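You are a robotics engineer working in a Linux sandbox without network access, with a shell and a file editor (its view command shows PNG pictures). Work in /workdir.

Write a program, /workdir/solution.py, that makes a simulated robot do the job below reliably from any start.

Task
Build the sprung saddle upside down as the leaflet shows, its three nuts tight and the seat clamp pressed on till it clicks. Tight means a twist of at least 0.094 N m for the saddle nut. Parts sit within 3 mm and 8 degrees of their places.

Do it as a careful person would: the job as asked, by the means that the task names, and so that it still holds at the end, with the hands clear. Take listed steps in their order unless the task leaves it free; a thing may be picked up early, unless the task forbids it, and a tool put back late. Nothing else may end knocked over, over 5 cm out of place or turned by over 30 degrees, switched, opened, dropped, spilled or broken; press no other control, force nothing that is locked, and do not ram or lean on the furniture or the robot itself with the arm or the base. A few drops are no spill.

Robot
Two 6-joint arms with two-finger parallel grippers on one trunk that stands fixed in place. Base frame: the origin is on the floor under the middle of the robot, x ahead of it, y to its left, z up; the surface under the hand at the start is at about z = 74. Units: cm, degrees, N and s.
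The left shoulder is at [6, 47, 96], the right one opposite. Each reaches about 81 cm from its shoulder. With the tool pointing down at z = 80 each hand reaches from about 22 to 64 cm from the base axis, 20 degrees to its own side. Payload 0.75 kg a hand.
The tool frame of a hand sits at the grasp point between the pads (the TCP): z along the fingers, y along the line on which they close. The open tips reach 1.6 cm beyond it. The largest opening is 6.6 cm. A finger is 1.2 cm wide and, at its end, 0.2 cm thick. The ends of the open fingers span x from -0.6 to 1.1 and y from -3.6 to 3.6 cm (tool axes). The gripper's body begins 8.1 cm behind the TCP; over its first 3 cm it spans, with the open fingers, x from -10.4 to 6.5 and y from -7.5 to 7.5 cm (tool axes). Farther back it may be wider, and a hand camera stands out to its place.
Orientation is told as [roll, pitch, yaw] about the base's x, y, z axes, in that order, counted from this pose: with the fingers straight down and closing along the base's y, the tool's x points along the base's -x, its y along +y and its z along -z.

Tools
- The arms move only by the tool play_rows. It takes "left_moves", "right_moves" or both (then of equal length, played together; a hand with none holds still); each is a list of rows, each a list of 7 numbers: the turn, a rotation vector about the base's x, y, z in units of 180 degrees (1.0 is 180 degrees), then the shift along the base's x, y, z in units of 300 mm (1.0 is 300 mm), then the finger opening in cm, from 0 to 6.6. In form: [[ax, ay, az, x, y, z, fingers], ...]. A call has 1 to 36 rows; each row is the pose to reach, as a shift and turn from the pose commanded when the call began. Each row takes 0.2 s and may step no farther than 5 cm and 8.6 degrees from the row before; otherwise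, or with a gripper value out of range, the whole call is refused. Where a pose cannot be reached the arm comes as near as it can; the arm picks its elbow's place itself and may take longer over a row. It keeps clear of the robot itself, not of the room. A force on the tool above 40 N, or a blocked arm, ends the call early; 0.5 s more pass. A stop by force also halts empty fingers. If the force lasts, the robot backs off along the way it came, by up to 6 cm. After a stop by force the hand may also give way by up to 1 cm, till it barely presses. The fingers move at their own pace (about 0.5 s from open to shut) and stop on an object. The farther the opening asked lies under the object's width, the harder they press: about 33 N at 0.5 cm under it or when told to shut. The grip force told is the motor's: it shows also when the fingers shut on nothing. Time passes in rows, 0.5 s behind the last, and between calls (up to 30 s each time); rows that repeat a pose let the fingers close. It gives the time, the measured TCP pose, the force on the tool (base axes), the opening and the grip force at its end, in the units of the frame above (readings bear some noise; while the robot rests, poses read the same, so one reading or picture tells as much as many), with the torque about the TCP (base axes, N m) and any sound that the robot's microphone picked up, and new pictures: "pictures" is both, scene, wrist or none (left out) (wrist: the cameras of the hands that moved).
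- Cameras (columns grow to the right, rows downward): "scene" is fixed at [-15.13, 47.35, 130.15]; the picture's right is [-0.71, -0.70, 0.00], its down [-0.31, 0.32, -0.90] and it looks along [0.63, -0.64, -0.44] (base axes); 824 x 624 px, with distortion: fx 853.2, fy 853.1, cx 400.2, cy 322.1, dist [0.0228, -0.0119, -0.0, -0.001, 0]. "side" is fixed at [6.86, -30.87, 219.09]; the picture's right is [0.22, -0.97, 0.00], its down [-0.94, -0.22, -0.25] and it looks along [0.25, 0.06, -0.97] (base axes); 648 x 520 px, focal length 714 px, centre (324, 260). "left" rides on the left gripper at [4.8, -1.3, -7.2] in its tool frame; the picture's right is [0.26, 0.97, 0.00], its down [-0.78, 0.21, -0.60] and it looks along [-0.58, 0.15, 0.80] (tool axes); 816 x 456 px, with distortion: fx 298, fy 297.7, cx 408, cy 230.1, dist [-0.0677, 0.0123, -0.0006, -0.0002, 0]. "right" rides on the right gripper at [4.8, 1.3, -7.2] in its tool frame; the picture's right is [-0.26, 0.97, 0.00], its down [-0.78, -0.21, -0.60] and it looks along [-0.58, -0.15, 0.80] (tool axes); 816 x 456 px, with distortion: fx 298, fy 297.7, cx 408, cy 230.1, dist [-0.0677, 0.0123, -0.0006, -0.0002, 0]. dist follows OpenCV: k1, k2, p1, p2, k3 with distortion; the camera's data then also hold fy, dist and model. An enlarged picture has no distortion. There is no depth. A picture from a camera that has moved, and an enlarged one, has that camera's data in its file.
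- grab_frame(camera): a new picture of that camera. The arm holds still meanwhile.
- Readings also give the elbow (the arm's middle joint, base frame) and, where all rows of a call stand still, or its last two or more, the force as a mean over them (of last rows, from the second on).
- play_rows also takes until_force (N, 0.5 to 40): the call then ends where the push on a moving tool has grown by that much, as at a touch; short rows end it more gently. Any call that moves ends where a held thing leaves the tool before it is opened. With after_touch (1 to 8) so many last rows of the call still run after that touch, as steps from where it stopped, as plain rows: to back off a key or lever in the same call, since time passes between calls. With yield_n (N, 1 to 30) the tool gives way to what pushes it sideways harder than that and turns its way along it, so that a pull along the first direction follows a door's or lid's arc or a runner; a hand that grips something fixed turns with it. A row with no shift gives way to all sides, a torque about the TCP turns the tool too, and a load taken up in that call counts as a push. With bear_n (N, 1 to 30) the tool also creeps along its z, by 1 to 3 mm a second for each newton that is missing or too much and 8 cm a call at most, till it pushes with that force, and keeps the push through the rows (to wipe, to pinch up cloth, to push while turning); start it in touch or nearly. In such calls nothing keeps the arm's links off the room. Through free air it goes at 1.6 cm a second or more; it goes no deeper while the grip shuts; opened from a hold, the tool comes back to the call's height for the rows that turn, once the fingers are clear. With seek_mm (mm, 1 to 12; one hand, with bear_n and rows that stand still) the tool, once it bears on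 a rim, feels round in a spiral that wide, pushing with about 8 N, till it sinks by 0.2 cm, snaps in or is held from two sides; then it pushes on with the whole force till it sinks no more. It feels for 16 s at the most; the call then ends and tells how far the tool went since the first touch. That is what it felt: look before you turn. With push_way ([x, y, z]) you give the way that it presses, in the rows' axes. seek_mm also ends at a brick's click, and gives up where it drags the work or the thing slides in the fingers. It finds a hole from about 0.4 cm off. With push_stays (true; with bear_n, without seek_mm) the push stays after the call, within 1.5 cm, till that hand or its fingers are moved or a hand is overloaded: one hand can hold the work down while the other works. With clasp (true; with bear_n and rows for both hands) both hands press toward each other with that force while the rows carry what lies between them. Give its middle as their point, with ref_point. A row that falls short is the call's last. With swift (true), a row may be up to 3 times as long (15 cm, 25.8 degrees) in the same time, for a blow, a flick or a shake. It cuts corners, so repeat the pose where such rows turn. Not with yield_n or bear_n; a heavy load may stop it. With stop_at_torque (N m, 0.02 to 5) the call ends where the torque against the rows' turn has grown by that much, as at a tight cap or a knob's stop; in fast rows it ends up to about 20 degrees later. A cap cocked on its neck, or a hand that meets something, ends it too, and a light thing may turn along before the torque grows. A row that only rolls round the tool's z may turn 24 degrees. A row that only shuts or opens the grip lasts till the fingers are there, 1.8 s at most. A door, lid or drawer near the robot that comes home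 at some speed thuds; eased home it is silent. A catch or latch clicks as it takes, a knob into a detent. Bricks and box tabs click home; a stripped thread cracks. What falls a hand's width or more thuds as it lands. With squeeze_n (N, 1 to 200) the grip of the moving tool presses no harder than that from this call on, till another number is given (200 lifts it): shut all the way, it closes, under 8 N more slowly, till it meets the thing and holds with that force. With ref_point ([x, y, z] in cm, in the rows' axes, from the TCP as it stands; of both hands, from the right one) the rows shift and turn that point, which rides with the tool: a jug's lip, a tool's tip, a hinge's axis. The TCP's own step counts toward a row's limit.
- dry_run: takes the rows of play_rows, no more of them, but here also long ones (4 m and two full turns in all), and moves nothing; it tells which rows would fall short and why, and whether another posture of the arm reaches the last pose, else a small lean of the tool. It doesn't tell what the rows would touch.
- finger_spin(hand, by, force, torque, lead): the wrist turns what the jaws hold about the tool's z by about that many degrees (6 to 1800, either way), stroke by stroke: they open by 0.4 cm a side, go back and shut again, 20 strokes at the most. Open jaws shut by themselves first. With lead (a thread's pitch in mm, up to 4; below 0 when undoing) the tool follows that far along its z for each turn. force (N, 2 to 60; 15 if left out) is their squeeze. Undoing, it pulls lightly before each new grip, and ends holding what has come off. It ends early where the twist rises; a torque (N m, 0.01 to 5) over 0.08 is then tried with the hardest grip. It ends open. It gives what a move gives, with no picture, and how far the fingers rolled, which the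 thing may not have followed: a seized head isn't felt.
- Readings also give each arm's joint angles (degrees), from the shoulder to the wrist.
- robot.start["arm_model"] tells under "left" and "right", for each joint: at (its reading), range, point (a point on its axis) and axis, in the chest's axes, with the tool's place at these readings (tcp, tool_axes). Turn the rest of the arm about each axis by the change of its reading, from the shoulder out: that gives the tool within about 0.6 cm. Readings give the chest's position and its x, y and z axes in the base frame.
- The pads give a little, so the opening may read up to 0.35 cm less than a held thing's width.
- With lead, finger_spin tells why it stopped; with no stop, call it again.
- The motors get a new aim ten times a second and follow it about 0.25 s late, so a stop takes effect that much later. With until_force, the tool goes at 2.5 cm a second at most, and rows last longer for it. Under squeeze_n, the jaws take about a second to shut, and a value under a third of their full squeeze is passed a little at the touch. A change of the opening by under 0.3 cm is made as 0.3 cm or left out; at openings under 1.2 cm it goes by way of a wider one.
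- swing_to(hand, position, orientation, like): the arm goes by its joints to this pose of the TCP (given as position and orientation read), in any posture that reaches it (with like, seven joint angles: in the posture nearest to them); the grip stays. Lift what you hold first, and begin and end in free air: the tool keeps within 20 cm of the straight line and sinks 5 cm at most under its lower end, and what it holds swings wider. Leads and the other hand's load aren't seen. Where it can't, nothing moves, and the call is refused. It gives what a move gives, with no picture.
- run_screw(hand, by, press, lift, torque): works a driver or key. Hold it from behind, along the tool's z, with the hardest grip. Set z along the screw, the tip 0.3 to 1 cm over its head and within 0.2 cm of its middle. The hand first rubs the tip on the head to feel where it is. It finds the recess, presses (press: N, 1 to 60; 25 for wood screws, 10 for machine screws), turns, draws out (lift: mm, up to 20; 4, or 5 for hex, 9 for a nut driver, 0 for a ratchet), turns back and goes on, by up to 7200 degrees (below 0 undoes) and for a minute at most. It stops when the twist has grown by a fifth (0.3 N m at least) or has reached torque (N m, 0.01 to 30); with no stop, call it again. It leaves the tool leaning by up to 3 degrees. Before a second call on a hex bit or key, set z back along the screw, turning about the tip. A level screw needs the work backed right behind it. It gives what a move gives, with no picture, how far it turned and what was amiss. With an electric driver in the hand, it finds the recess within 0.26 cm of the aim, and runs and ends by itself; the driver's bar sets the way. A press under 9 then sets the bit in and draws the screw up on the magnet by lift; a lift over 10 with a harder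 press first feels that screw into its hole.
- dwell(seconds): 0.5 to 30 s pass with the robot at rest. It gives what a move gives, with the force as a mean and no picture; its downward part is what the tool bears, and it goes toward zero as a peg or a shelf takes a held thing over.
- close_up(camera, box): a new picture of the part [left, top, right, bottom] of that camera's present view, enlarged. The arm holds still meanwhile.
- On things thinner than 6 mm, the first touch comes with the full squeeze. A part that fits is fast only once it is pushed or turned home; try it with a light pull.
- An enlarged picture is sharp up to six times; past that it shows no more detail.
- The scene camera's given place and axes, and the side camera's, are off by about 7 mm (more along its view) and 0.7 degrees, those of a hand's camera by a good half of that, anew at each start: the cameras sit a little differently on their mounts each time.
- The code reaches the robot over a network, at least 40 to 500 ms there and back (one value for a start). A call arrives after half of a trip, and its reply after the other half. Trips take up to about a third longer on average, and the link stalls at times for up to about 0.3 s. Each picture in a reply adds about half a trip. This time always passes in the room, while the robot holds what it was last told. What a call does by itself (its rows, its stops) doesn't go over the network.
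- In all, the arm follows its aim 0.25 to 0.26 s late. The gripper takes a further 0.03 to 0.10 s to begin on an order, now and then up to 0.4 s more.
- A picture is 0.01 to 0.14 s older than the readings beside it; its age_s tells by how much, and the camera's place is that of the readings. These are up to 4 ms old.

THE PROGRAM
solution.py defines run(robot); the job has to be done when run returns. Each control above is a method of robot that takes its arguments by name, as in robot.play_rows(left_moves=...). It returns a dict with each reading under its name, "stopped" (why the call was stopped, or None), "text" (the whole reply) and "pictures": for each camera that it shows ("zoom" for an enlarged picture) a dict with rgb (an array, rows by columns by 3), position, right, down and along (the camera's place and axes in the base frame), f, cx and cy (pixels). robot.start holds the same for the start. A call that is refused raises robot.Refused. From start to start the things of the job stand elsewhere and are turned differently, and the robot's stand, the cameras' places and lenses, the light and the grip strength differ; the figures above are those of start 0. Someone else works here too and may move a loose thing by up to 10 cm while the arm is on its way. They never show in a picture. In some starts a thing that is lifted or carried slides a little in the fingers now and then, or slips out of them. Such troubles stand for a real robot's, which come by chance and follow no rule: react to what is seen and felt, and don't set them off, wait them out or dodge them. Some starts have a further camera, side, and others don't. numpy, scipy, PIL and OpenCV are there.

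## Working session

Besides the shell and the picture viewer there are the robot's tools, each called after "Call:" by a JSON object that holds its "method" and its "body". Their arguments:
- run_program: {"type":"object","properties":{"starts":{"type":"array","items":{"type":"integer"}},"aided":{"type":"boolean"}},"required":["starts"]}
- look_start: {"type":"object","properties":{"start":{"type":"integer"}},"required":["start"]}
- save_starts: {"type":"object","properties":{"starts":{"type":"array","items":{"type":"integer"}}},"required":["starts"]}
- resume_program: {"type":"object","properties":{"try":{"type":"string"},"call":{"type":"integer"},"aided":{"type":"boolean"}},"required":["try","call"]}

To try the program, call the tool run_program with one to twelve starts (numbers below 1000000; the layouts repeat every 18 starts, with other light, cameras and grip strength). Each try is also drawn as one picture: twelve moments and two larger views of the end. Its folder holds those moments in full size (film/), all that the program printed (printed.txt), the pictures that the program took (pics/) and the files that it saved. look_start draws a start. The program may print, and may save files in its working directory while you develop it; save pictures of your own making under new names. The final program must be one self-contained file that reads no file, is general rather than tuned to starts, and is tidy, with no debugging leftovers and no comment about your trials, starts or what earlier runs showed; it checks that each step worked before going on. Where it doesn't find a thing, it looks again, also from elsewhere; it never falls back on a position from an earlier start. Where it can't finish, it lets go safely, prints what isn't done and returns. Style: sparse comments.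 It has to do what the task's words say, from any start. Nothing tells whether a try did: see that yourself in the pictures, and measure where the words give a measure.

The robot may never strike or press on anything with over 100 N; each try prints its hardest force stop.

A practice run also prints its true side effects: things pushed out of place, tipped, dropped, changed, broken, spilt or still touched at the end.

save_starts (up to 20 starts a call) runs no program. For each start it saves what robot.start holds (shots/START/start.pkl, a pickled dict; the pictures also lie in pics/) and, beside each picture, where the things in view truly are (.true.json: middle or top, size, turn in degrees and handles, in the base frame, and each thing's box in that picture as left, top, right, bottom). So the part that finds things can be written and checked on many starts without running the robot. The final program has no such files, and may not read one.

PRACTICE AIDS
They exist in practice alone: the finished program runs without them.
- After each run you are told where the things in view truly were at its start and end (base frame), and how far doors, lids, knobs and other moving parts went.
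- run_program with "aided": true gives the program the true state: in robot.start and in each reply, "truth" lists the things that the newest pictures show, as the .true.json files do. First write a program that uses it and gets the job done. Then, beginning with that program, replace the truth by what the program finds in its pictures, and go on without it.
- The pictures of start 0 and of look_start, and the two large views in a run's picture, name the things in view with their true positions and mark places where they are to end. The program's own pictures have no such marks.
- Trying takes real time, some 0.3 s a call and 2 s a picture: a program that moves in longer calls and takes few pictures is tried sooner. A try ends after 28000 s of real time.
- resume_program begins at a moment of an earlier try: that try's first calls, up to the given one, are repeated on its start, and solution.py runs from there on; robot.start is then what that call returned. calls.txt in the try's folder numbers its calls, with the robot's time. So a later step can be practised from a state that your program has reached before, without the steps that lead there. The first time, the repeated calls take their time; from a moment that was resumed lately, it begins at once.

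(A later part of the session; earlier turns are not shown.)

```bash
cd /workdir; cat src/g_plan.py; cat src/i_steps.py
```

```text
# ---------------------------------------------------------------- planning

def hand_room(relief, hands, opening, margin):
    """Room under the fingers and under the gripper's body at each of the hand poses."""
    tips = np.vstack([carry(T, shape.skin(0.5)) for shape, T in fingers(opening)])
    return relief.room(carry(hands, tips[tips[:, 2] > -5.1]), margin), relief.room(carry(hands, BODY.skin(2.0)), margin + 1)


def posture_cost(arm, hands):
    q = arm.joints(hands) / DEG
    bend = np.maximum(q[..., 2] - 11.2, 1)
    cost = (40 / bend) ** 2 + (q[..., 3] / 50) ** 2 + (q[..., 5] / 170) ** 4 + (np.maximum(40 - q[..., 4], 0) / 12) ** 2
    return np.where((q > LOW / DEG + 6).all(-1) & (q < HIGH / DEG - 6).all(-1), cost, np.inf)


def hand_costs(arm, relief, hands, opening, rise, leeway=0.0):
    """How awkward it is to work at each hand pose, coming down to it from so far above."""
    cost = posture_cost(arm, hands) + 0.3 * posture_cost(arm, shifted(hands, rise * Z)) + 40 * hands[..., 2, 1] ** 2
    usable = (cost < 14) & (hands[..., 2, 2] < -0.5)
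    cost[~usable] = np.inf
    if usable.any():
        tips, body = hand_room(relief, hands[usable], opening, 0.2)
        near = np.minimum(*hand_room(relief, hands[usable], opening, 0.6))
        cost[usable] += np.where((tips > 0.05 - leeway) & (body > 0.4 - leeway), 2.0 * (near < 0) + 3.0 * (tips < 0.05) + np.maximum(2 - body, 0), np.inf)
    return cost


def route(arm, relief, goal, opening):
    """A way by the joints to the goal, lifted and drawn in just enough to clear everything."""
    ends = np.array([arm.q, goal])
    lifts = np.radians([[0, -up, pull, 0, -pull / 2, 0] for up in (0, 3, 6, 10, 15, 22, 32) for pull in (0, 16)])
    lifts[:, 1] -= lifts[:, 2] * 0.65
    options = sorted(itertools.product(lifts, lifts), key=lambda pair: norm(pair[0]) + norm(pair[1]))
    choice = (np.inf, None)
    for a, b in options:
        effort = norm(a) + norm(b)
        if effort > choice[0]:
            break
        stops = np.array([ends[0], ends[0] + a, ends[1] + b, ends[1]])
        if (stops[1:3] < LOW).any() or (stops[1:3] > HIGH).any():
            continue
        path = np.vstack([np.linspace(p, q, 2 + int(norm((q - p) * [55, 55, 40, 20, 20, 11]) / 1.5))
                          for p, q in itertools.pairwise(stops)])
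        hands = arm.hand(path)
        room = np.minimum(*hand_room(relief, hands, opening, 1.0))
        if arm.held:
            room = np.minimum(room, relief.room(carry(hands @ arm.grip, arm.held.kind.shape.skin(1.0)), 1.0))
        away = np.minimum(*(norm(hands[:, :3, 3] - hands[k, :3, 3], axis=1) for k in (0, -1)))
        wanted = np.minimum(1.8, min(room[0], room[-1]) - 0.3 + 0.7 * away)
        cost = effort + 2 * np.maximum(wanted - room, 0).max()
        if cost < choice[0]:
            choice = (cost, stops[1:])
    if choice[0] > 4:
        raise Trouble(f"no free way for the {arm.side} arm")
    return choice[1]


def outlooks(arm, relief, spots, height):
    """Hand poses that have the camera at that height, and how well it sees each of the spots from them."""
    turns = np.array([spin(Z, yaw) @ spin(Y, lean) @ pose(R=DOWN) for yaw in range(0, 360, 30) for lean in (15, 35)])
    eye = arm.mount[:3, 3]
    hands = np.vstack([shifted(turns, place) for place in grid(range(-22, 15, 9), range(-45, 46, 9), [height])])
    hands[:, :3, 3] -= hands[:, :3, :3] @ eye
    hands = hands[posture_cost(arm, hands) < 6]
    hands = hands[np.minimum(*hand_room(relief, hands, WIDE, 2.0)) > 2.5]
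    points = carry(np.linalg.inv(hands), spots)
    x, y, z = np.moveaxis(carry(inv(arm.mount), points), -1, 0)
    seen = (abs(x) < 1.15 * z) & (abs(y) < 0.68 * z)
    for shape, T in fingers(WIDE):
        seen[seen] = ~shape.hides(carry(inv(T), points[seen]), carry(inv(T), eye), 0.3)
    steepness = (height - spots[:, 2]) / norm(points - eye, axis=-1)
    return hands, seen * np.clip((steepness - 0.6) / 0.25, 0, 1)


class Stand:
    """A pose for a part, with the cost of working there for each arm, grip and way round."""

    def __init__(self, arms, relief, kind, T, turns, rise=3.5, lean_sd=30):
        self.T, self.turns, self.rise = T, turns, rise
        self.hands = T @ turns @ kind.grips[:, None]
        self.costs = np.array([hand_costs(arm, relief, self.hands, kind.gap, rise) for arm in arms])
        self.costs += (np.arccos(-self.hands[..., 2, 2].clip(-1, 1)) / (lean_sd * DEG)) ** 2


def relay_stands(arms, relief, kind):
    """Free, level places where a part can be put down to be taken anew."""
    spots = grid(np.arange(-12, 13, 2), np.arange(-26, 29, 2), [BOARD_TOP])
    spots = spots[relief.height(spots, min(kind.radius + 1.2, 6)) < BOARD_TOP + 0.05]
    chosen = []
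    for weights in ((1, 1), (1, 0.1), (0.1, 1)) * 2:
        far = sum(w * np.maximum(norm((spots - arm.base[:3, 3])[:, :2], axis=1) - 45, 0) ** 2 for w, arm in zip(weights, arms))
        far = far + 150 * (relief.height(spots, kind.radius + 3.0) > BOARD_TOP + 1.6) + 0.01 * (spots[:, 1] - 10) ** 2
        chosen += [k for k in np.argsort(far) if all(norm(spots[k] - spots[j]) > 5 for j in chosen)][:1]
    parts = [Part(kind, shifted(T, spots[k])) for k in chosen for T in kind.postures(30, kind.rests[:2])]
    return [Stand(arms, relief, kind, part.T, kind.turns) for part in parts if relief.room(part.skin, 0.6) > -0.1]


def first_leg(sources, goal, relays):
    """The cost of the cheapest chain of moves, its source, arm and grip, and the stand that it first leads to."""
    stands = [goal] + relays
    costs = np.array([stand.costs.min(-1) for stand in stands])
    to_go = np.r_[0, np.full(len(relays), np.inf)]
    for _ in range(3):
        onward = (costs + to_go[:, None, None]).min(0)
        to_go[1:] = (costs[1:] + onward).min((1, 2)) + 4
    total = np.array([source.costs.min(-1) + costs + to_go[:, None, None] for source in sources])
    source, k, arm, grip = np.unravel_index(total.argmin(), total.shape)
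    return total.min(), source, arm, grip, stands[k]


def spanner_pose(arm, place):
    """The least lean, and the way to lean, with which the arm can roll its fingers round a nut at that place."""
    away = place - arm.base[:3, 3]
    for lean in range(0, 37, 2):
        frame = spin(Z, np.arctan2(away[1], away[0]) / DEG) @ spin(Y, -lean) @ pose(R=DOWN)
        if arm.joints(pose(place + 2.5 * Z) @ frame @ pose(-TIP * Z))[2] > 30 * DEG:
            return lean, frame
    return np.inf, None


# ---------------------------------------------------------------- the steps

class Job(Worker):
    def persist(self, action, tries):
        for attempt in range(tries):
            try:
                if attempt:
                    self.recover()
                return action(attempt)
            except (Trouble, self.robot.Refused) as trouble:
                print(trouble)
                last = trouble
        raise Trouble(last)

    def install(self, seat):
        part = self.persist(lambda attempt: self.mount(seat, regrip=attempt % 4 == 3), 12)
        self.persist(lambda attempt: self.check_seat(part, seat, attempt), 3)
        if seat.kind is NUT:
            self.persist(lambda attempt: self.tighten(part, seat), 4)

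    def bring(self, seat, regrip):
        """Takes a part, by way of other places if need be, and carries it to over its seat."""
        kind, arm = seat.kind, self.working
        if regrip and arm and arm.held:
            self.set_down(arm)
        for _ in range(5):
            self.search()
            T = shifted(self.site.saddle @ seat.T, max(kind.release, 0) * Z)
            goal = stand = Stand(self.arms, self.site.relief(arm and arm.held), kind, T, seat.turns, seat.drop + 1,
                                 12 if kind is CLAMP else 30)
            if arm and arm.held:
                self.feel_grip(arm)
            else:
                arm, stand = self.take(kind, goal)
            hand = self.hand_for(arm, goal) if stand is goal else None
            if hand is not None:
                self.travel(arm, shifted(hand, (seat.drop + 1.7) * Z))
                return arm
            self.set_down(arm, None if stand is goal else stand)
        raise Trouble(f"the {kind.name} could not be brought")

    def aim_at(self, arm, seat):
        """The hand pose that would put the held part on its seat, and the part's holes in the hand's frame."""
        site, views = self.site, self.feel_grip(arm)
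        host = site.saddle
        if seat.kind is CLAMP:
            frame = next(part for part in site.parts if part.kind is FRAME)
            site.refit(frame, views, (0.2, 0.2, 0.5), (0.1, 0.1, 0.02), (10, 6, 4, 3))
            host = frame.T @ inv(FRAME_SEAT.T)
        hand = self.aligned(arm, arm.hand(), host @ seat.T)
        return hand, carry(inv(hand) @ host, seat.holes)

    def lower(self, arm, hand, holes, height):
        for push in (0, 0.2):
            arm.glide(shifted(hand, (height - push) * Z), 2.5, learn=False)
            if miss(arm, hand, holes)[1] < height + 0.25:
                break

    def mount(self, seat, regrip):
        """Slips a part over its studs or rails, takes it down and lets it go."""
        kind, arm = seat.kind, self.bring(seat, regrip)
        for over, across in ((0.6, 0.15), (0.2, 0.06)):
            hand, holes = self.aim_at(arm, seat)
            self.settle(arm, shifted(hand, (seat.drop + over) * Z), holes, across, tries=6)
        for depth, radius in ((0.42, 0.1), (0.55, 0.2)):
            arm.wriggle(shifted(hand, (seat.drop - depth) * Z), holes.mean(0), radius)
            if miss(arm, hand, holes)[1] < seat.drop - 0.3:
                break
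        hand, holes = self.aim_at(arm, seat)
        aside, over = miss(arm, hand, holes)
        if aside > 0.3 or over > seat.drop - 0.22:
            raise Trouble(f"the {kind.name} did not go on")
        if over > kind.release + 0.25 and kind is not NUT:
            for height in [h for h in (seat.drop - 2.5, seat.drop - 5) if h > kind.release + 0.5] + [kind.release]:
                self.lower(arm, hand, holes, height)
        part = arm.held
        if kind is CLAMP:
            self.snap(arm, seat)
        part.fitted = True
        try:
            self.let_go(arm, np.clip(seat.drop + 1, 2, 4))
        except Trouble as trouble:
            print(trouble)
        part.T = pose(carry(self.site.saddle, seat.T[:3, 3]), part.T[:3, :3] if kind is NUT else self.site.saddle[:3, :3])
        return part

    def check_seat(self, part, seat, attempt):
        arm, site = self.working, self.site
        if attempt:
            self.look_round(arm, part.place[None], 100, 1, register=False)
        views = site.look(arm, part, 3)
        seen = Part(part.kind, part.T)
        site.parts.remove(part)
        score = site.refit(seen, views[1:], (3, 3, 6), (0.1, 0.1, 0.3))
        site.parts.append(part)
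        if score < 0.3 or abs(seen.place[2] - part.place[2]) > 0.25:
            raise Trouble(f"the {seat.name} is not seen in its place")

    def snap(self, arm, seat):
        """Presses the held clamp until it is heard to click."""
        for newtons in range(18, 50, 4):
            arm.press(newtons)
            clicked = any(sound in str(arm.reply.get("heard")) for sound in ("snap", "click"))
            if clicked or arm.reply[arm.side + "_ft_force"][2] > 34:
                break
        arm.play([*np.linspace(arm.aim, arm.lead(arm.q, 0), 4)[1:]])
        if not clicked:
            raise Trouble("the seat clamp did not click")

    def find_nut(self, arm, nut):
        """Measures a nut on its stud, and tells by how many degrees it is behind its believed turn."""
        site = self.site
        (whole, close), tries = site.look(arm, nut, 2.4), []
        believed = nut.T
        for behind in (0, 20, 40):
            nut.T = pose(nut.place) @ spin(Z, behind) @ pose(R=believed[:3, :3])
            site.refit(nut, [whole], (0.5, 0.5, 10), (0.15, 0.15, 0.1), (6, 3))
            tries.append((site.refit(nut, [close], (0.5, 0.5, 10), 0.1, (14, 8, 5, 3)), nut.T))
            nut.T = believed
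        score, T = max(tries, key=lambda entry: entry[0])
        if score < 0.25:
            raise Trouble("the nut is not seen on its stud")
        nut.T = pose(T[:3, 3]) @ spin(Z, yaw_of(T))
        return (yaw_of(T) - yaw_of(believed) + 10) % 60 - 10

    def tighten(self, nut, seat):
        """Screws a nut down stroke by stroke, until it stands under a twist well over the one asked for."""
        lean, frame, arm = min(((*spanner_pose(arm, nut.place), arm) for arm in self.arms), key=score_of)
        if frame is None:
            raise Trouble("the nut is out of reach")
        span = 300 if lean <= 4 else 120 if lean <= 14 else 60
        seated, drags, stiff, wanted = seat.T[2, 3] - NUT_TRAVEL, [0.03], False, 1.6 * TIGHT

        def grip():
            """The roll that puts the fingers on two flats for the next stroke or trial, and the hand's pose."""
            first = -35 if stiff else -span / 2 - 15
            roll = (yaw_of(frame) - yaw_of(nut.T) - first) % 60 + first
            height = max(nut.place[2] - 0.25, seated - 0.12 + 0.5 * np.sin(lean * DEG))
            stud = carry(self.site.saddle, seat.T[:3, 3])
            place = stud[:2] + np.clip((nut.place - stud)[:2], -0.05, 0.05)
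            return roll, pose((*place, height)) @ frame @ spin(Z, roll) @ pose(-NUT.pad)

        self.travel(arm, shifted(grip()[1], 2 * Z), 2.3)
        for _ in range(20 + 3600 // span):
            if self.find_nut(arm, nut) > 15 and not stiff and nut.place[2] < seated + 0.2:
                stiff = True
                arm.roll((arm.joints(grip()[1]) - arm.q)[5] / DEG)
                continue
            roll, hand = grip()
            self.settle(arm, hand, NUT.pad, 0.1, 0.12, tries=4)
            arm.set_fingers(0.0, squeeze_n=200 if stiff else 14)
            if not arm.has(NUT):
                raise Trouble("the fingers missed the nut")
            start, twist, centre = arm.q[5], 0.0, carry(arm.hand(), NUT.pad)
            if stiff:
                twist = self.try_twist(arm, centre, wanted + np.median(drags)) - np.median(drags)
                stiff = twist > 0.6 * TIGHT
            else:
                stiff = self.stroke(arm, span / 2 - roll, centre)
                drags += [] if stiff else [arm.twist()]
            turned = (arm.q[5] - start) / DEG
            arm.set_fingers(2.3)
            arm.glide(shifted(arm.hand(), 0.9 * Z), learn=False)
            sunk = np.clip(nut.place[2] - seated, 0, PITCH * abs(turned) / 360)
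            nut.T = shifted(nut.T @ spin(Z, -turned), -sunk * Z)
            if twist > wanted:
                self.find_nut(arm, nut)
                if nut.place[2] < seated + 0.15:
                    print(f"{seat.name}: tightened with {twist:.2f} N m")
                    return
            wanted = max(wanted - 0.015 * (twist > TIGHT), 1.25 * TIGHT)
            arm.roll((arm.joints(grip()[1]) - arm.q)[5] / DEG)
        raise Trouble("the nut does not get tight")

    @staticmethod
    def stroke(arm, degrees, centre):
        """Tells whether a rising twist ended it."""
        try:
            arm.screw(degrees, centre, stop_at_torque=0.08)
        except Stopped:
            return True
        return False

    @staticmethod
    def try_twist(arm, centre, enough):
        """Turns on in small steps, and tells the highest twist that held through two of them."""
        twists = [0.0]
        while len(twists) < 12 and np.mean(twists[-2:]) < enough and arm.has(NUT):
            arm.roll(2, rest=3)
            twists.append(arm.twist())
        print(np.round(twists, 2))
        return np.convolve(twists, [0.5, 0.5]).max()

    def finish(self):
        arm = self.working
        if arm and arm.held:
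            self.persist(lambda attempt: arm.held and self.set_down(arm), 3)
        if arm:
            self.persist(lambda attempt: self.park(arm), 3)


def miss(arm, hand, holes):
    """How far the holes are beside, and over, where they would be with the hand at that pose."""
    off = carry(arm.hand(), holes) - carry(hand, holes)
    return norm(off[:, :2], axis=1).max(), off[:, 2].max()


def yaw_of(T):
    return np.arctan2(-T[0, 1], T[1, 1]) / DEG


def run(robot):
    job, left = Job(robot), list(SEATS)
    try:
        job.take_stock()
        while left:
            job.install(left[0])
            print("done:", left.pop(0).name)
    except (Trouble, robot.Refused) as trouble:
        print(f"gave up ({trouble}); not done:", ", ".join(seat.name for seat in left))
    try:
        job.finish()
    except Trouble as trouble:
        print(f"the hand could not be cleared ({trouble})")
```

```bash
cd /workdir; cat src/h_job.py
```

```text
# ---------------------------------------------------------------- looking, taking and putting

AREA = np.array([[-21.0, -44], [25, 48]])


class Worker:
    def __init__(self, robot):
        self.robot, self.site = robot, Site()
        self.left, self.right = self.arms = [Arm(robot, side) for side in ("left", "right")]
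        self.working, self.eyes = None, []

    # -- getting about

    def relief(self, arm):
        return self.site.relief(arm.held, unseen=True)

    def park(self, arm):
        home = inverse(inv(arm.shoulder) @ pose((28, 48 * arm.sign, 106), DOWN))
        arm.follow(route(arm, self.relief(arm), home, arm.opening), learn=False)
        self.working = None

    def engage(self, arm):
        """Gets the other arm out of this one's way."""
        if self.working not in (None, arm):
            self.park(self.working)
        self.working = arm

    def travel(self, arm, hand, opening=None):
        self.engage(arm)
        path = route(arm, self.relief(arm), arm.joints(hand), max(arm.opening, opening or 0))
        arm.follow(path, opening=opening, learn=False)

    def settle(self, arm, hand, points, across=0.05, height=0.15, tries=8):
        """Brings the hand to a pose, until the given points of it are within the tolerances."""
        points = np.atleast_2d(points)
        targets = carry(hand, points)
        for k in range(tries):
            miss = carry(arm.hand(), points) - targets
            level, off = k and abs(miss[:, 2].mean()) < height, norm(miss[:, :2], axis=1).max()
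            if level and off < across:
                return
            if level and off < 0.25:
                arm.trim_wrist(points, targets)
            else:
                arm.glide(hand)
        arm.trim *= 0.5
        if norm(carry(arm.hand(), points) - targets, axis=1).max() > 0.35 + height:
            raise Trouble(f"the {arm.side} hand does not get to its place")

    # -- finding things

    def find_board(self, arm):
        site = self.site
        if site.robot is not None:
            arm.base = site.robot @ arm.shoulder
        for x, y, yaw in ((28, 14, 0), (26, 28, 0), (30, -2, 0), (34, 10, 40), (34, 10, -40)):
            if site.robot is None:
                self.travel(arm, pose((x, y * arm.sign, 104)) @ spin(Z, yaw) @ pose(R=DOWN))
            else:
                self.look_round(arm, grid((-10, 0, 10), (-10, 0, 10, 20), [PLATE]), 106, 1, register=False)
            if arm.mount is arm.drawn_mount:
                arm.find_mount()
            view = arm.view()
            if site.find_board(arm, view):
                return view
        raise Trouble("the saddle is nowhere to be seen")

    def look_round(self, arm, spots, height, count, need=None, register=True):
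        """Looks at the spots from so many new places; need tells how much each spot still wants looking at."""
        need = np.ones(len(spots)) if need is None else need
        hands, seen = outlooks(arm, self.relief(arm), spots, height)
        eyes, views = (hands @ arm.mount)[:, :3, 3], []
        for _ in range(count):
            worth = seen @ need / (1 + 0.05 * posture_cost(arm, hands) + 0.05 * norm(arm.joints(hands) - arm.q, axis=1))
            for eye in self.eyes[-8:]:
                worth *= np.where(norm(eyes - eye, axis=1) < 5, 0.2, 1)
            if worth.any():
                k = worth.argmax()
                self.travel(arm, hands[k], WIDE)
                self.eyes.append(eyes[k])
                need *= 1 - 0.6 * seen[k]
                views += self.site.look(arm) if register else []
        return views

    def survey(self, arms, low, high, height, count):
        spots = grid(*(np.arange(a, b + 1, 4) for a, b in zip(low, high)), [76])
        need = np.ones(len(spots))
        return [view for arm in arms for view in self.look_round(arm, spots, height, count, need)]

    def take_stock(self):
        for arm in self.arms:
            arm.rebase()
        self.park(self.left)
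        spots = grid(*(np.arange(a, b + 1, 4) for a, b in AREA.T), [76])
        views = []
        for arm in (self.right, self.left):
            views.append(self.find_board(arm))
            own = (spots[:, 1] - 5) * arm.sign > -4
            views += self.look_round(arm, spots[own], 103, 5)
        self.site.find_leaflet(views)
        self.site.find_parts(views, *AREA)

    def search(self):
        """Looks for what is missing: round where it was last seen, then everywhere from several heights."""
        site, wide = self.site, [(self.arms[::-1] if self.working is self.right else self.arms, *AREA, height, 5) for height in (100, 106)]
        near = []
        for _, place in site.mistaken[-1:]:
            low, high = (np.clip(place[:2] + reach, *AREA) for reach in (-13, 13))
            arms = sorted(self.arms, key=lambda arm: norm(arm.base[:3, 3] - place) - 8 * (arm is self.working))
            near = [(arms[:1], low, high, 99, 4)]
        for arms, low, high, height, count in near + wide:
            if site.leaflet is None or any(map(site.missing, KINDS)):
                views = self.survey(arms, low, high, height, count)
                if site.leaflet is None:
                    site.find_leaflet(views)
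                site.find_parts(views, low, high)
        for kind in filter(site.missing, KINDS):
            raise Trouble(f"a {kind.name} is nowhere to be seen")

    def lose(self, part, why):
        self.site.lose(part)
        raise Trouble(f"the {part.kind.name} {why}")

    # -- measuring from close by

    def sight(self, arm, part):
        """Measures a loose part."""
        whole, close = self.site.look(arm, part, 2.5)
        believed = part.T

        def fit_from(T):
            part.T = T
            self.site.refit(part, [whole], (3, 3, 10), (0.6, 0.6, 0.15))
            rest = at_rest(part)
            part.T, tilt = rest, 2 if rest is part.T else 0.3
            return self.site.refit(part, [close], (tilt, tilt, 5), (0.2, 0.2, 0.1), (10, 6, 4, 3)), part.T

        tries = [fit_from(believed)]
        if tries[0][0] < 0.5:
            turned = [nudged(believed, np.r_[yaw * DEG * Z, 0 * Z], part.place) for yaw in range(-24, 25, 6)]
            steps = np.arange(-1.5, 1.6, 0.1)
            found = best_places([Scan(close, 6)], part.kind.shape, turned, grid(steps, steps, [0]), 80)
            tries += [fit_from(T) for _, T in found[:3]]
        score, part.T = max(tries, key=lambda entry: entry[0])
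        if score < 0.28:
            part.T = believed
            self.lose(part, "is not where it was")
        return score

    def feel_grip(self, arm):
        """Measures how the held part sits between the fingers."""
        part, kind = arm.held, arm.held.kind
        if not arm.has(kind):
            raise Trouble(f"the {kind.name} has slipped")
        whole, close = views = self.site.look(arm, part, 1.5)
        hand = arm.hand()
        axes, pad = hand[:3, :3], carry(hand, kind.pad)
        whole.screens = close.screens = close.fingers + self.site.nest[1:]

        def fit_from(T, reaches=(8, 5, 3, 3)):
            T = shifted(T, -carry(inv(hand) @ T, kind.spot)[1] * axes[:, 1])
            fit = Fit([(close, [(kind.shape, T)])], pad, stiffness((2, 6, 2), (0.2, 0.04, 0.2), axes), reaches)
            beyond = carry(inv(hand) @ fit.move @ T, kind.spot)[2] - TIP - 0.35
            return fit.score - (kind is not FRAME) * max(beyond, 0), fit.move @ T

        def climb(T):
            top = max((fit_from(T), fit_from(T, (20, 12, 7, 4, 3))), key=score_of)
            for _ in range(4):
                steps = 0.1 * np.array([X, -X, Z, -Z, 2 * unit(kind.pad - arm.mount[:3, 3]), 2 * unit(arm.mount[:3, 3] - kind.pad)])
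                new = max((fit_from(shifted(top[1], axes @ step)) for step in steps), key=score_of)
                if new[0] < top[0] + 0.015:
                    break
                top = new
            return top

        tries = [climb(part.T)]
        if tries[0][0] < 0.6:
            pitched = [nudged(part.T, np.r_[axes[:, 1] * pitch * DEG, 0 * Z], pad) for pitch in range(-54, 55, 6)]
            slides = grid(np.arange(-1.2, 1.3, 0.08), [0], np.arange(-0.8, 1.3, 0.08)) @ axes.T
            tries += [climb(T) for _, T in best_places([Scan(close, 5)], kind.shape, pitched, slides, 80)[:3]]
        score, part.T = max(tries, key=lambda entry: entry[0] + 0.03 * (entry is tries[0]))
        if score < 0.2:
            raise Trouble(f"it cannot be seen how the {kind.name} sits in the fingers")
        self.score = score
        arm.grip = inv(hand) @ part.T
        return views

    # -- taking and putting

    def pick(self, arm, part, hand, grip):
        kind, expected = part.kind, part.place
        self.travel(arm, shifted(hand, 3.5 * Z), kind.gap)
        self.sight(arm, part)
        if norm(part.place - expected) > 0.6:
            raise Trouble(f"the {kind.name} has moved")
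        hand = nearest(part.T @ kind.turns @ grip, hand)
        room = hand_room(self.site.relief(part), hand, kind.gap, 0)[0] if kind.sink else 1
        self.settle(arm, shifted(hand, 1.2 * Z), kind.pad, 0.2, 0.4)
        if room > kind.sink:
            self.settle(arm, shifted(hand, -kind.sink * Z), kind.pad, 0.07)
        else:
            self.settle(arm, shifted(hand, 0.2 * Z), kind.pad, 0.07)
            arm.glide(shifted(hand, -kind.sink * Z), learn=False)
        arm.set_fingers(0.0, squeeze_n=kind.squeeze)
        arm.play([arm.aim] * 3)
        if not arm.has(kind):
            raise Trouble(f"the fingers missed the {kind.name}")
        arm.held, arm.grip = part, inv(arm.hand()) @ part.T
        arm.grip[1, 3] -= carry(arm.grip, kind.spot)[1]
        arm.glide(shifted(arm.hand(), 3 * Z), learn=False)
        self.feel_grip(arm)

    def aligned(self, arm, hand, T):
        """The hand pose next to the given one that puts the held part at T."""
        kind = arm.held.kind
        if kind.sides <= 2:
            return nearest(T @ kind.turns @ inv(arm.grip), hand)
        R = (hand @ arm.grip)[:3, :3]
        return pose(T[:3, 3], swing(R[:, 2], T[:3, 2] * np.sign(R[:, 2] @ T[:3, 2])) @ R) @ inv(arm.grip)

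    def hand_for(self, arm, stand, slant=0):
        """The best hand pose that brings the held part to the stand, or None. It may stay tilted by the slant."""
        kind, pad = arm.held.kind, pose(arm.held.kind.pad)
        hands = stand.T @ stand.turns @ inv(arm.grip) @ pad @ spin(Y, slant) @ inv(pad)
        under = carry(stand.T, kind.corners)[:, 2].min() - carry(hands[0] @ arm.grip, kind.corners)[:, 2].min()
        hands = shifted(hands, (max(under, 0) if slant else 0) * Z)
        hands = np.vstack([shifted(hands, rise * Z) for rise in (0, 0.2, 0.45)])
        costs = hand_costs(arm, self.site.relief(arm.held), hands, kind.gap, stand.rise, 0.15)
        costs += np.repeat([0, 1.5, 4], len(stand.turns))
        return next((hands[k] for k in np.argsort(costs)[:12] if costs[k] < np.inf and arm.clears_robot(hands[k])), None)

    def let_go(self, arm, rise):
        part, arm.held = arm.held, None
        part.T = arm.hand() @ arm.grip
        arm.set_fingers(part.kind.gap)
        arm.glide(shifted(arm.hand(), rise * Z), learn=False)

    def set_down(self, arm, stand=None):
        """Puts the held part down at the stand, or else wherever it can be taken up well."""
        part, kind = arm.held, arm.held.kind
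        hand = stand and self.hand_for(arm, stand)
        if hand is None:
            stands = sorted(relay_stands(self.arms, self.site.relief(part), kind), key=lambda stand: stand.costs.min())
            hands = (self.hand_for(arm, stand, slant) for slant in (0, 15, -15, 30, -30, 50, -50) for stand in stands)
            hand = next((hand for hand in hands if hand is not None), None)
        if hand is None:
            raise Trouble(f"there is no place to put the {kind.name} down")
        T = hand @ arm.grip
        self.travel(arm, shifted(hand, 2.5 * Z))
        self.feel_grip(arm)
        hand = self.aligned(arm, hand, T)
        self.settle(arm, shifted(hand, 0.8 * Z), arm.grip[:3, 3], 0.4, 0.4)
        self.settle(arm, hand, arm.grip[:3, 3], 0.3, 0.12, tries=4)
        self.let_go(arm, 3.5)
        part.T = at_rest(part, 55 if kind.leans else 10, 1.5)
        self.sight(arm, part)

    def take(self, kind, goal):
        """Picks up a part of the kind, and tells the arm and the next stand on the way to the goal."""
        parts = [part for part in self.site.parts if part.kind is kind and not part.fitted]
        sources = [Stand(self.arms, self.site.relief(part), kind, part.T, kind.turns) for part in parts]
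        relays = []
        for _ in range(60):
            cost, n, k, grip, stand = first_leg(sources, goal, relays)
            if not relays and not cost < min(source.costs.min() for source in sources) + goal.costs.min() + 6:
                relays = relay_stands(self.arms, self.site.relief(), kind)
                cost, n, k, grip, stand = first_leg(sources, goal, relays)
            if cost == np.inf:
                break
            arm, source = self.arms[k], sources[n]
            self.engage(arm)
            ways = [(s, s.costs[k, grip].argmin()) for s in (source, stand)]
            barred = [(s, way) for s, way in ways if not arm.clears_robot(s.hands[grip, way])]
            for s, way in barred:
                s.costs[k, grip, way] = np.inf
            if not barred:
                self.pick(arm, parts[n], source.hands[grip, ways[0][1]], kind.grips[grip])
                return arm, stand
        raise Trouble(f"there is no way to bring a {kind.name}")

    def recover(self):
        """After a trouble: notes a lost part, and lifts the hand clear."""
        arm = self.working
        if arm is None:
            return
        if arm.held:
            arm.held.T = arm.hand() @ arm.grip
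        if arm.held and not arm.has(arm.held.kind):
            self.site.lose(arm.held)
            arm.held = None
        if not arm.held:
            arm.set_fingers(min(arm.opening + 1.0, WIDE))
        relief = self.relief(arm)
        room = relief.room(arm.held.skin, 0.4) if arm.held else hand_room(relief, arm.hand(), arm.opening, 0.4)[0]
        arm.trim[:] = 0
        arm.glide(shifted(arm.hand(), np.clip(1.5 - room, 0.3, 10) * Z), learn=False)
        arm.rebase()


def nearest(hands, hand):
    return hands[norm(hands[:, :3, :3] - hand[:3, :3], axis=(1, 2)).argmin()]
```

```bash
cd /workdir; cat dev/dbg.py dev/ed.py dev/lg.sh dev/cases.py dev/e1.py dev/lib.py; cat dev/c2.py; cat dev/sh.py
```

```text
import lib, traceback, io, time
from lib import *
from rec import Rec
G=vars(lib); LOGF=open('log.txt','w'); NOW=[None]; JOB=[None]; _print=print
def say(*a): _print(f'[{NOW[0].n if NOW[0] else 0} {NOW[0].t if NOW[0] else 0:.0f}s]',*a,file=LOGF,flush=True)
G['print']=lambda *a: say('>>',*a)
def snap(view,things,tag,cols=((0,255,0),(255,0,255),(0,255,255))):
    im=view.rgb.copy()
    for t,c in zip(things,cols):
        if t: im=draw(view,t,im,c)
    os.makedirs('dbg',exist_ok=True); cv2.putText(im,tag,(5,im.shape[0]-8),0,.6,(255,255,0),2)
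    cv2.imwrite(f'dbg/{NOW[0].n:04d}_{tag.split()[0]}.jpg',im[:,:,::-1],[cv2.IMWRITE_JPEG_QUALITY,85])
def wrap(robot,n=0): NOW[0]=Rec(robot); NOW[0].n=n; return NOW[0]
def hook(cls,name,before=None,after=None):
    f=getattr(cls,name); static=isinstance(cls.__dict__.get(name),staticmethod)
    def g(*a,**k):
        if before: before(*a,**k)
        r=f(*a,**k)
        if after: after(r,*a,**k)
        return r
    setattr(cls,name,staticmethod(g) if static else g)
TN={'cushion':'spring cushion','spring':'coil spring','spacer':'nose spacer','washer':'saddle washer','nut':'saddle nut','rail frame':'rail frame','seat clamp':'seat clamp'}
SEEN={}
def off(part):
    T=NOW[0].truth
    if not T: return ''
    B=[t for t in T if t['name']=='saddle board']
    if B: SEEN['B']=np.array(B[0]['centre'])*[1,1,0]
    c=[t for t in T if t['name']==TN[part.kind.name]]
    if not c or 'B' not in SEEN: return 'true ?'
    t=min(c,key=lambda t:norm(np.array(t['centre'])-SEEN['B']-part.place))
    return f"err {part.place-np.array(t['centre'])+SEEN['B']} yaw {t.get('yaw')} tilt {t.get('tilt')}"
def tilt(T): return round(min(angle(T[:3,2],Z),angle(T[:3,2],-Z)),1)
def desc(p): return f'{p.kind.name} {p.place} yaw {yaw_of(p.T):.0f} tilt {tilt(p.T)} {off(p)}'
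LAST={}
def _reg(tag,fit,s,arm,view):
    say('      reg',arm.side,tag,round(fit.score,2),fit.count,(fit.twist[:3]/DEG).round(2),(fit.twist[3:]*10).round(1),'chi',round(fit.twist@fit.prior@fit.twist,1))
    if fit.score<=.33 and fit.count>80: say('      reg FAILED',tag); snap(view,[s.nest],'regfail')
hook(Site,'register',after=lambda r,s,arm,view: _reg('board',r,s,arm,view))
hook(Site,'track_saddle',after=lambda r,s,arm,views: _reg('saddle',r,s,arm,views[0]))
FOLLOW=open('follow.pkl','wb'); _follow=Arm.follow
def follow(s,path,*a,**k):
    q0,trim=s.q,s.trim.copy(); _follow(s,path,*a,**k); pickle.dump((NOW[0].n,s.side,q0,np.atleast_2d(path),trim,s.q,sys._getframe(1).f_code.co_name),FOLLOW); FOLLOW.flush()
Arm.follow=follow
hook(Arm,'wriggle',after=lambda r,arm,T,point,radius: say('     wriggled',radius,(10*(carry(arm.hand(),point)-carry(T,point))).round(1)))
hook(Site,'refit',after=lambda r,s,part,views,*a,**k: LAST.update(score=r,views=views,part=part))
_Fit=Fit.__init__
def _fit(s,*a,**k): _Fit(s,*a,**k); LAST['fit']=s
Fit.__init__=_fit
def tryhook(cls,name,fin):
    f=getattr(cls,name)
    def g(*a,**k):
        try: r=f(*a,**k)
        except Trouble: fin(None,*a,**k); raise
        fin(r,*a,**k); return r
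    setattr(cls,name,g)
def _sight(r,s,arm,part): say('   sight',round(r or LAST['score'],2),desc(part)); snap(LAST['views'][0],[[part.thing]],f"sight {part.kind.name} {LAST['score']:.2f}")
tryhook(Worker,'sight',_sight)
def _feel(r,s,arm):
    p=arm.held; say('   grip',r and round(s.score,2),'open',arm.opening,'at',carry(arm.grip,p.kind.spot),desc(p))
    if r: snap(r[1],[[p.thing]],f"grip {p.kind.name} {LAST['fit'].score:.2f}")
tryhook(Worker,'feel_grip',_feel)
def _seat(r,s,part,seat,attempt): say('   seat',round(LAST['score'],2),desc(LAST['part']),'saddle',s.site.saddle[:2,3],round(yaw_of(s.site.saddle),2)); snap(LAST['views'][0],[[LAST['part'].thing]],f"seat {part.kind.name} {LAST['score']:.2f}")
tryhook(Job,'check_seat',_seat)
def _nut(r,s,arm,nut): say('   nut',round(LAST['score'],2),'behind',r and round(r,1),desc(nut)); snap(LAST['views'][0],[[nut.thing]],f"nut {LAST['score']:.2f}")
tryhook(Job,'find_nut',_nut)
hook(Job,'stroke',after=lambda r,arm,d,c: say('   stroke',round(d),'stopped' if r else '','twist',round(arm.twist(),3),'open',arm.opening))
hook(Job,'try_twist',after=lambda r,arm,*a: say('   trial',round(r,3),'open',arm.opening))
hook(Worker,'pick',lambda s,arm,part,hand,grip: say('  pick',arm.side,desc(part),'lean',round(angle(hand[:3,2],-Z)),'q',(arm.joints(hand)/DEG).round()))
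hook(Worker,'set_down',lambda s,arm,stand=None: say('  set_down',arm.side,stand and (stand.T[:3,3],tilt(stand.T))))
hook(Worker,'recover',lambda s: say('  recover'))
hook(Worker,'survey',lambda s,arms,*a: say('  survey',[x.side for x in arms],*a))
def _settle(r,s,arm,hand,points,*a,**k): say('     settled',NOW[0].n-LAST['n0'],((carry(arm.hand(),np.atleast_2d(points))-carry(hand,np.atleast_2d(points)))*10).round(1).tolist())
hook(Worker,'settle',lambda *a,**k: LAST.update(n0=NOW[0].n),_settle)
hook(Job,'lower',after=lambda r,s,arm,hand,holes,h: say('     lowered to',round(h,2),np.round(miss(arm,hand,holes),2),arm.reply[arm.side+'_ft_force']))
hook(Arm,'press',after=lambda r,arm,n: say('     press',n,arm.reply[arm.side+'_ft_force'],arm.reply.get('heard'),arm.hand()[:3,3]))
def _parts0(s,views,low,high):
    LAST['t0']=time.process_time(); LAST['had']=list(s.parts); dump((views,low,high,s),f'views_{NOW[0].n}.pkl')
def _parts(r,s,views,low,high):
    say('  find_parts cpu',round(time.process_time()-LAST['t0'],1),'missing',[k.name for k in KINDS if s.missing(k)],'leaflet',None if s.leaflet is None else (s.leaflet[:2,3],round(yaw_of(s.leaflet))))
    for p in s.parts:
        if p not in LAST['had']: say('     found',desc(p))
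hook(Site,'find_parts',_parts0,_parts)
from keep import dump,undump
def _install(job,seat):
    JOB[0]=job; k=SEATS.index(seat); job.robot.dwell(seconds=.5); dump(job,f'ck_{k}.pkl',job.robot); say('CHECKPOINT',k,seat.name,'cpu',round(time.process_time()))
hook(Job,'install',_install)
def guarded(f):
    try: f()
    except Exception: say(traceback.format_exc()); _print(traceback.format_exc()[-600:])
    say('END cpu',round(time.process_time()))
    _print(''.join(l for l in open('log.txt') if '>>' in l and 'done: ' not in l and '>> [' not in l or 'not done' in l)[-900:])
def whole(robot,upto=99):
    G['SEATS']=SEATS[:upto]; guarded(lambda: lib.run(wrap(robot)))
def resume(robot,run,k,upto=99):
    n=int([l for l in open(f'/workdir/runs/{run}/log.txt') if f'CHECKPOINT {k} ' in l][0][1:].split()[0])
    R=wrap(robot,n); job=undump(f'/workdir/runs/{run}/ck_{k}.pkl',R)
    for a in job.arms: a.read(robot.start)
    job.take_stock=lambda:None; G['Job']=lambda robot:job; G['SEATS']=SEATS[k:upto]
    guarded(lambda: lib.run(R))
def sub(p,*pairs):
    p='/workdir/'+p; s=open(p).read()
    for a,b in zip(pairs[::2],pairs[1::2]):
        assert s.count(a)==1,(p,a,s.count(a)); s=s.replace(a,b)
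    open(p,'w').write(s)
def between(p,a,b,new):
    p='/workdir/'+p; s=open(p).read(); assert s.count(a)==1,(a,s.count(a)); i=s.index(a); j=s.index(b,i+1) if b else len(s)
    open(p,'w').write(s[:i]+new+s[j:])
#!/bin/bash
# run lo hi [extra grep -v pattern]
awk -v lo=$2 -v hi=$3 '{n=substr($1,2)+0; if(n>=lo&&n<=hi)print}' /workdir/runs/$1/log.txt | grep -Ev "${4:- reg [lr]}" | sed -E 's/ +/ /g; s/\[ /[/g; s/ \]/]/g; s/np.float64//g' | cut -c1-${W:-170}
# hooks that store every close look as a test case
import lib,os,sys
from keep import dump
def install(folder,now):
    os.makedirs(folder,exist_ok=True); look=lib.Site.look
    def g(s,arm,part=None,margin=0):
        views=look(s,arm,part,margin); f=sys._getframe(1)
        if part:
            n,truth=now(); reply=arm.reply; arm.reply=None
            dump((views,arm,s,part,truth),f'{folder}/{n:04d}_{f.f_code.co_name}.pkl',arm.robot); arm.reply=reply
        return views
    lib.Site.look=g
# python e1.py what kind [runs] : close fits against the truth
from lib import *
import lib,time
from keep import undump
TN={'cushion':'spring cushion','spring':'coil spring','spacer':'nose spacer','washer':'saddle washer','nut':'saddle nut','rail frame':'rail frame','seat clamp':'seat clamp'}
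def board(f):
    run=f.split('/')[-2] if '/data/' in f else f.split('/')[-3]
    n=int(run.split('start')[1])%18
    from aid import truth
    return np.array([t for t in truth(n) if t['name']=='saddle board'][0]['centre'])*[1,1,0]
def case(f):
    views,arm,site,part,truth=undump(f); site.look=lambda *a:views
    w=Job.__new__(Job); w.site=site; w.working=arm; return views,arm,site,part,truth,w
def error(f,part,truth):
    B=[t for t in truth if t['name']=='saddle board']; B=np.array(B[0]['centre'])*[1,1,0] if B else board(f)
    c=[t for t in truth if t['name']==TN[part.kind.name]]
    if not c: return np.full(3,np.nan),np.nan
    t=min(c,key=lambda t:norm(np.array(t['centre'])-B-part.place)); a=angle(part.T[:3,2],Z)
    tt=t.get('tilt') or 0
    return part.place-np.array(t['centre'])+B, min(a,180-a)-min(tt,180-tt)
def files(what): return sorted(glob.glob(f'/workdir/data/*/*_{what}.pkl')+glob.glob(f'/workdir/runs/*/cases/*_{what}.pkl'))
if __name__=='__main__':
    what=sys.argv[1]; want=sys.argv[2] if len(sys.argv)>2 else ''; pat=sys.argv[3] if len(sys.argv)>3 else ''; rows={}; ims=[]
    for f in files(what):
        if pat not in f: continue
        views,arm,site,part,truth,w=case(f)
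        if want not in part.kind.name: continue
        t=time.process_time(); score=0
        try:
            if what=='sight': score=w.sight(arm,part)
            elif what=='feel_grip': w.feel_grip(arm); score=w.score
        except Trouble as e: print(f[14:],e)
        t=time.process_time()-t; e,dt=error(f,part,truth)
        rows.setdefault(part.kind.name,[]).append([score,norm(e[:2]),e[2],dt,t])
        if norm(e[:2])>.22 or abs(e[2])>.2 or abs(dt)>4.5 or score<.45:
            print(f[14:],part.kind.name,round(score,2),e,round(dt,1)); im=draw(views[1],[part.thing]); cv2.putText(im,f[18:-14]+f' {score:.2f}',(5,25),0,.8,(255,255,0),2); ims.append(im)
    for k,r in rows.items():
        r=np.array(r); print(k,len(r),'score',np.percentile(r[:,0],[0,10,50]),'xy',np.nanpercentile(r[:,1],[50,90,100]),'z',np.nanpercentile(r[:,2],[0,10,50,90,100]),'tilt',np.nanpercentile(abs(r[:,3]),[50,90,100]),'cpu',r[:,4].mean().round(2))
    if ims: sheet(ims[:20],4,'/tmp/a.png',w=400)
import glob,os,json,pickle,sys
os.environ.setdefault('OPENBLAS_NUM_THREADS','1')
for _f in sorted(glob.glob('/workdir/src/*.py')): exec(compile(open(_f).read(),_f,'exec'))
sys.path.insert(0,'/workdir/dev')
from vw import load,sheet
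np.set_printoptions(precision=2,suppress=True,linewidth=200)
def draw(v,things,im=None,col=(0,255,0),k=1):
    if im is None:
        im=v.rgb.copy() if k==1 else cv2.resize(v.rgb,None,fx=k,fy=k,interpolation=cv2.INTER_CUBIC)
    P,T,W=v.outline(things)
    for p in v.pixel(P): cv2.circle(im,tuple(int(round(16*((a+.5)*k-.5))) for a in p),12,col,-1,cv2.LINE_AA,4)
    return im
def top(v,z,x0,x1,y0,y1,res,T=None):
    xs=np.arange(x1,x0,-res); ys=np.arange(y1,y0,-res)
    G=np.stack([*np.meshgrid(xs,ys,indexing='ij'),np.full((len(xs),len(ys)),z)],-1)
    if T is not None: G=carry(T,G)
    g=v.pixel(G).astype(np.float32)
    return cv2.remap(v.rgb,g[...,0],g[...,1],cv2.INTER_CUBIC)
def pic(run,n,cam):
    b=f'/workdir/runs/{run}/pics/{n:03d}_{cam}'; p=json.load(open(b+'.json')); p['rgb']=cv2.imread(b+'.png')[:,:,::-1].copy(); return p
from lib import *
from rec import calls
run,lo,hi,side=sys.argv[1],int(sys.argv[2]),int(sys.argv[3]),sys.argv[4]; names=sys.argv[5:]
C=calls(run); n0=int(open(f'/workdir/runs/{run}/log.txt').readline()[1:].split()[0])-1 if 'CHECKPOINT' in open(f'/workdir/runs/{run}/log.txt').readline() else 0
for i in range(lo,hi+1):
    name,kw,r=C[i-n0]; rows=kw.get(side+'_moves'); T=r.get('truth') or []
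    if name not in('play_rows','swing_to'): continue
    p=np.array(r[side+'_position']); out=''
    for n in names:
        c=[t for t in T if n in t['name']]
        if c: t=min(c,key=lambda t:norm(np.array(t['centre'])-p)); out+=f" {n[:3]}{t['centre']}{t['yaw']:.0f}"
    print(i,len(rows) if rows else '',p,'F',np.array(r[side+'_ft_force']).round().astype(int),'Mz',r[side+'_wrist_torque'][2],'q6',r[side+'_joint angles'][6],'o',r[side+'_opening'],(r.get('stopped') or '')[:40],r.get('heard') or '',out)
import sys,glob,cv2
from vw import sheet
run=sys.argv[1]; lo,hi=int(sys.argv[2]),int(sys.argv[3]); cols=int(sys.argv[4]) if len(sys.argv)>4 else 3; pat=sys.argv[5] if len(sys.argv)>5 else ''
F=[f for f in sorted(glob.glob(f'/workdir/runs/{run}/dbg/*{pat}*.jpg')) if lo<=int(f.split('/')[-1][:4])<=hi]
sheet([cv2.imread(f)[:,:,::-1].copy() for f in F],cols,'/tmp/a.png',w=min(816,1600//cols),labels=[f.split('/')[-1][:4] for f in F])
```

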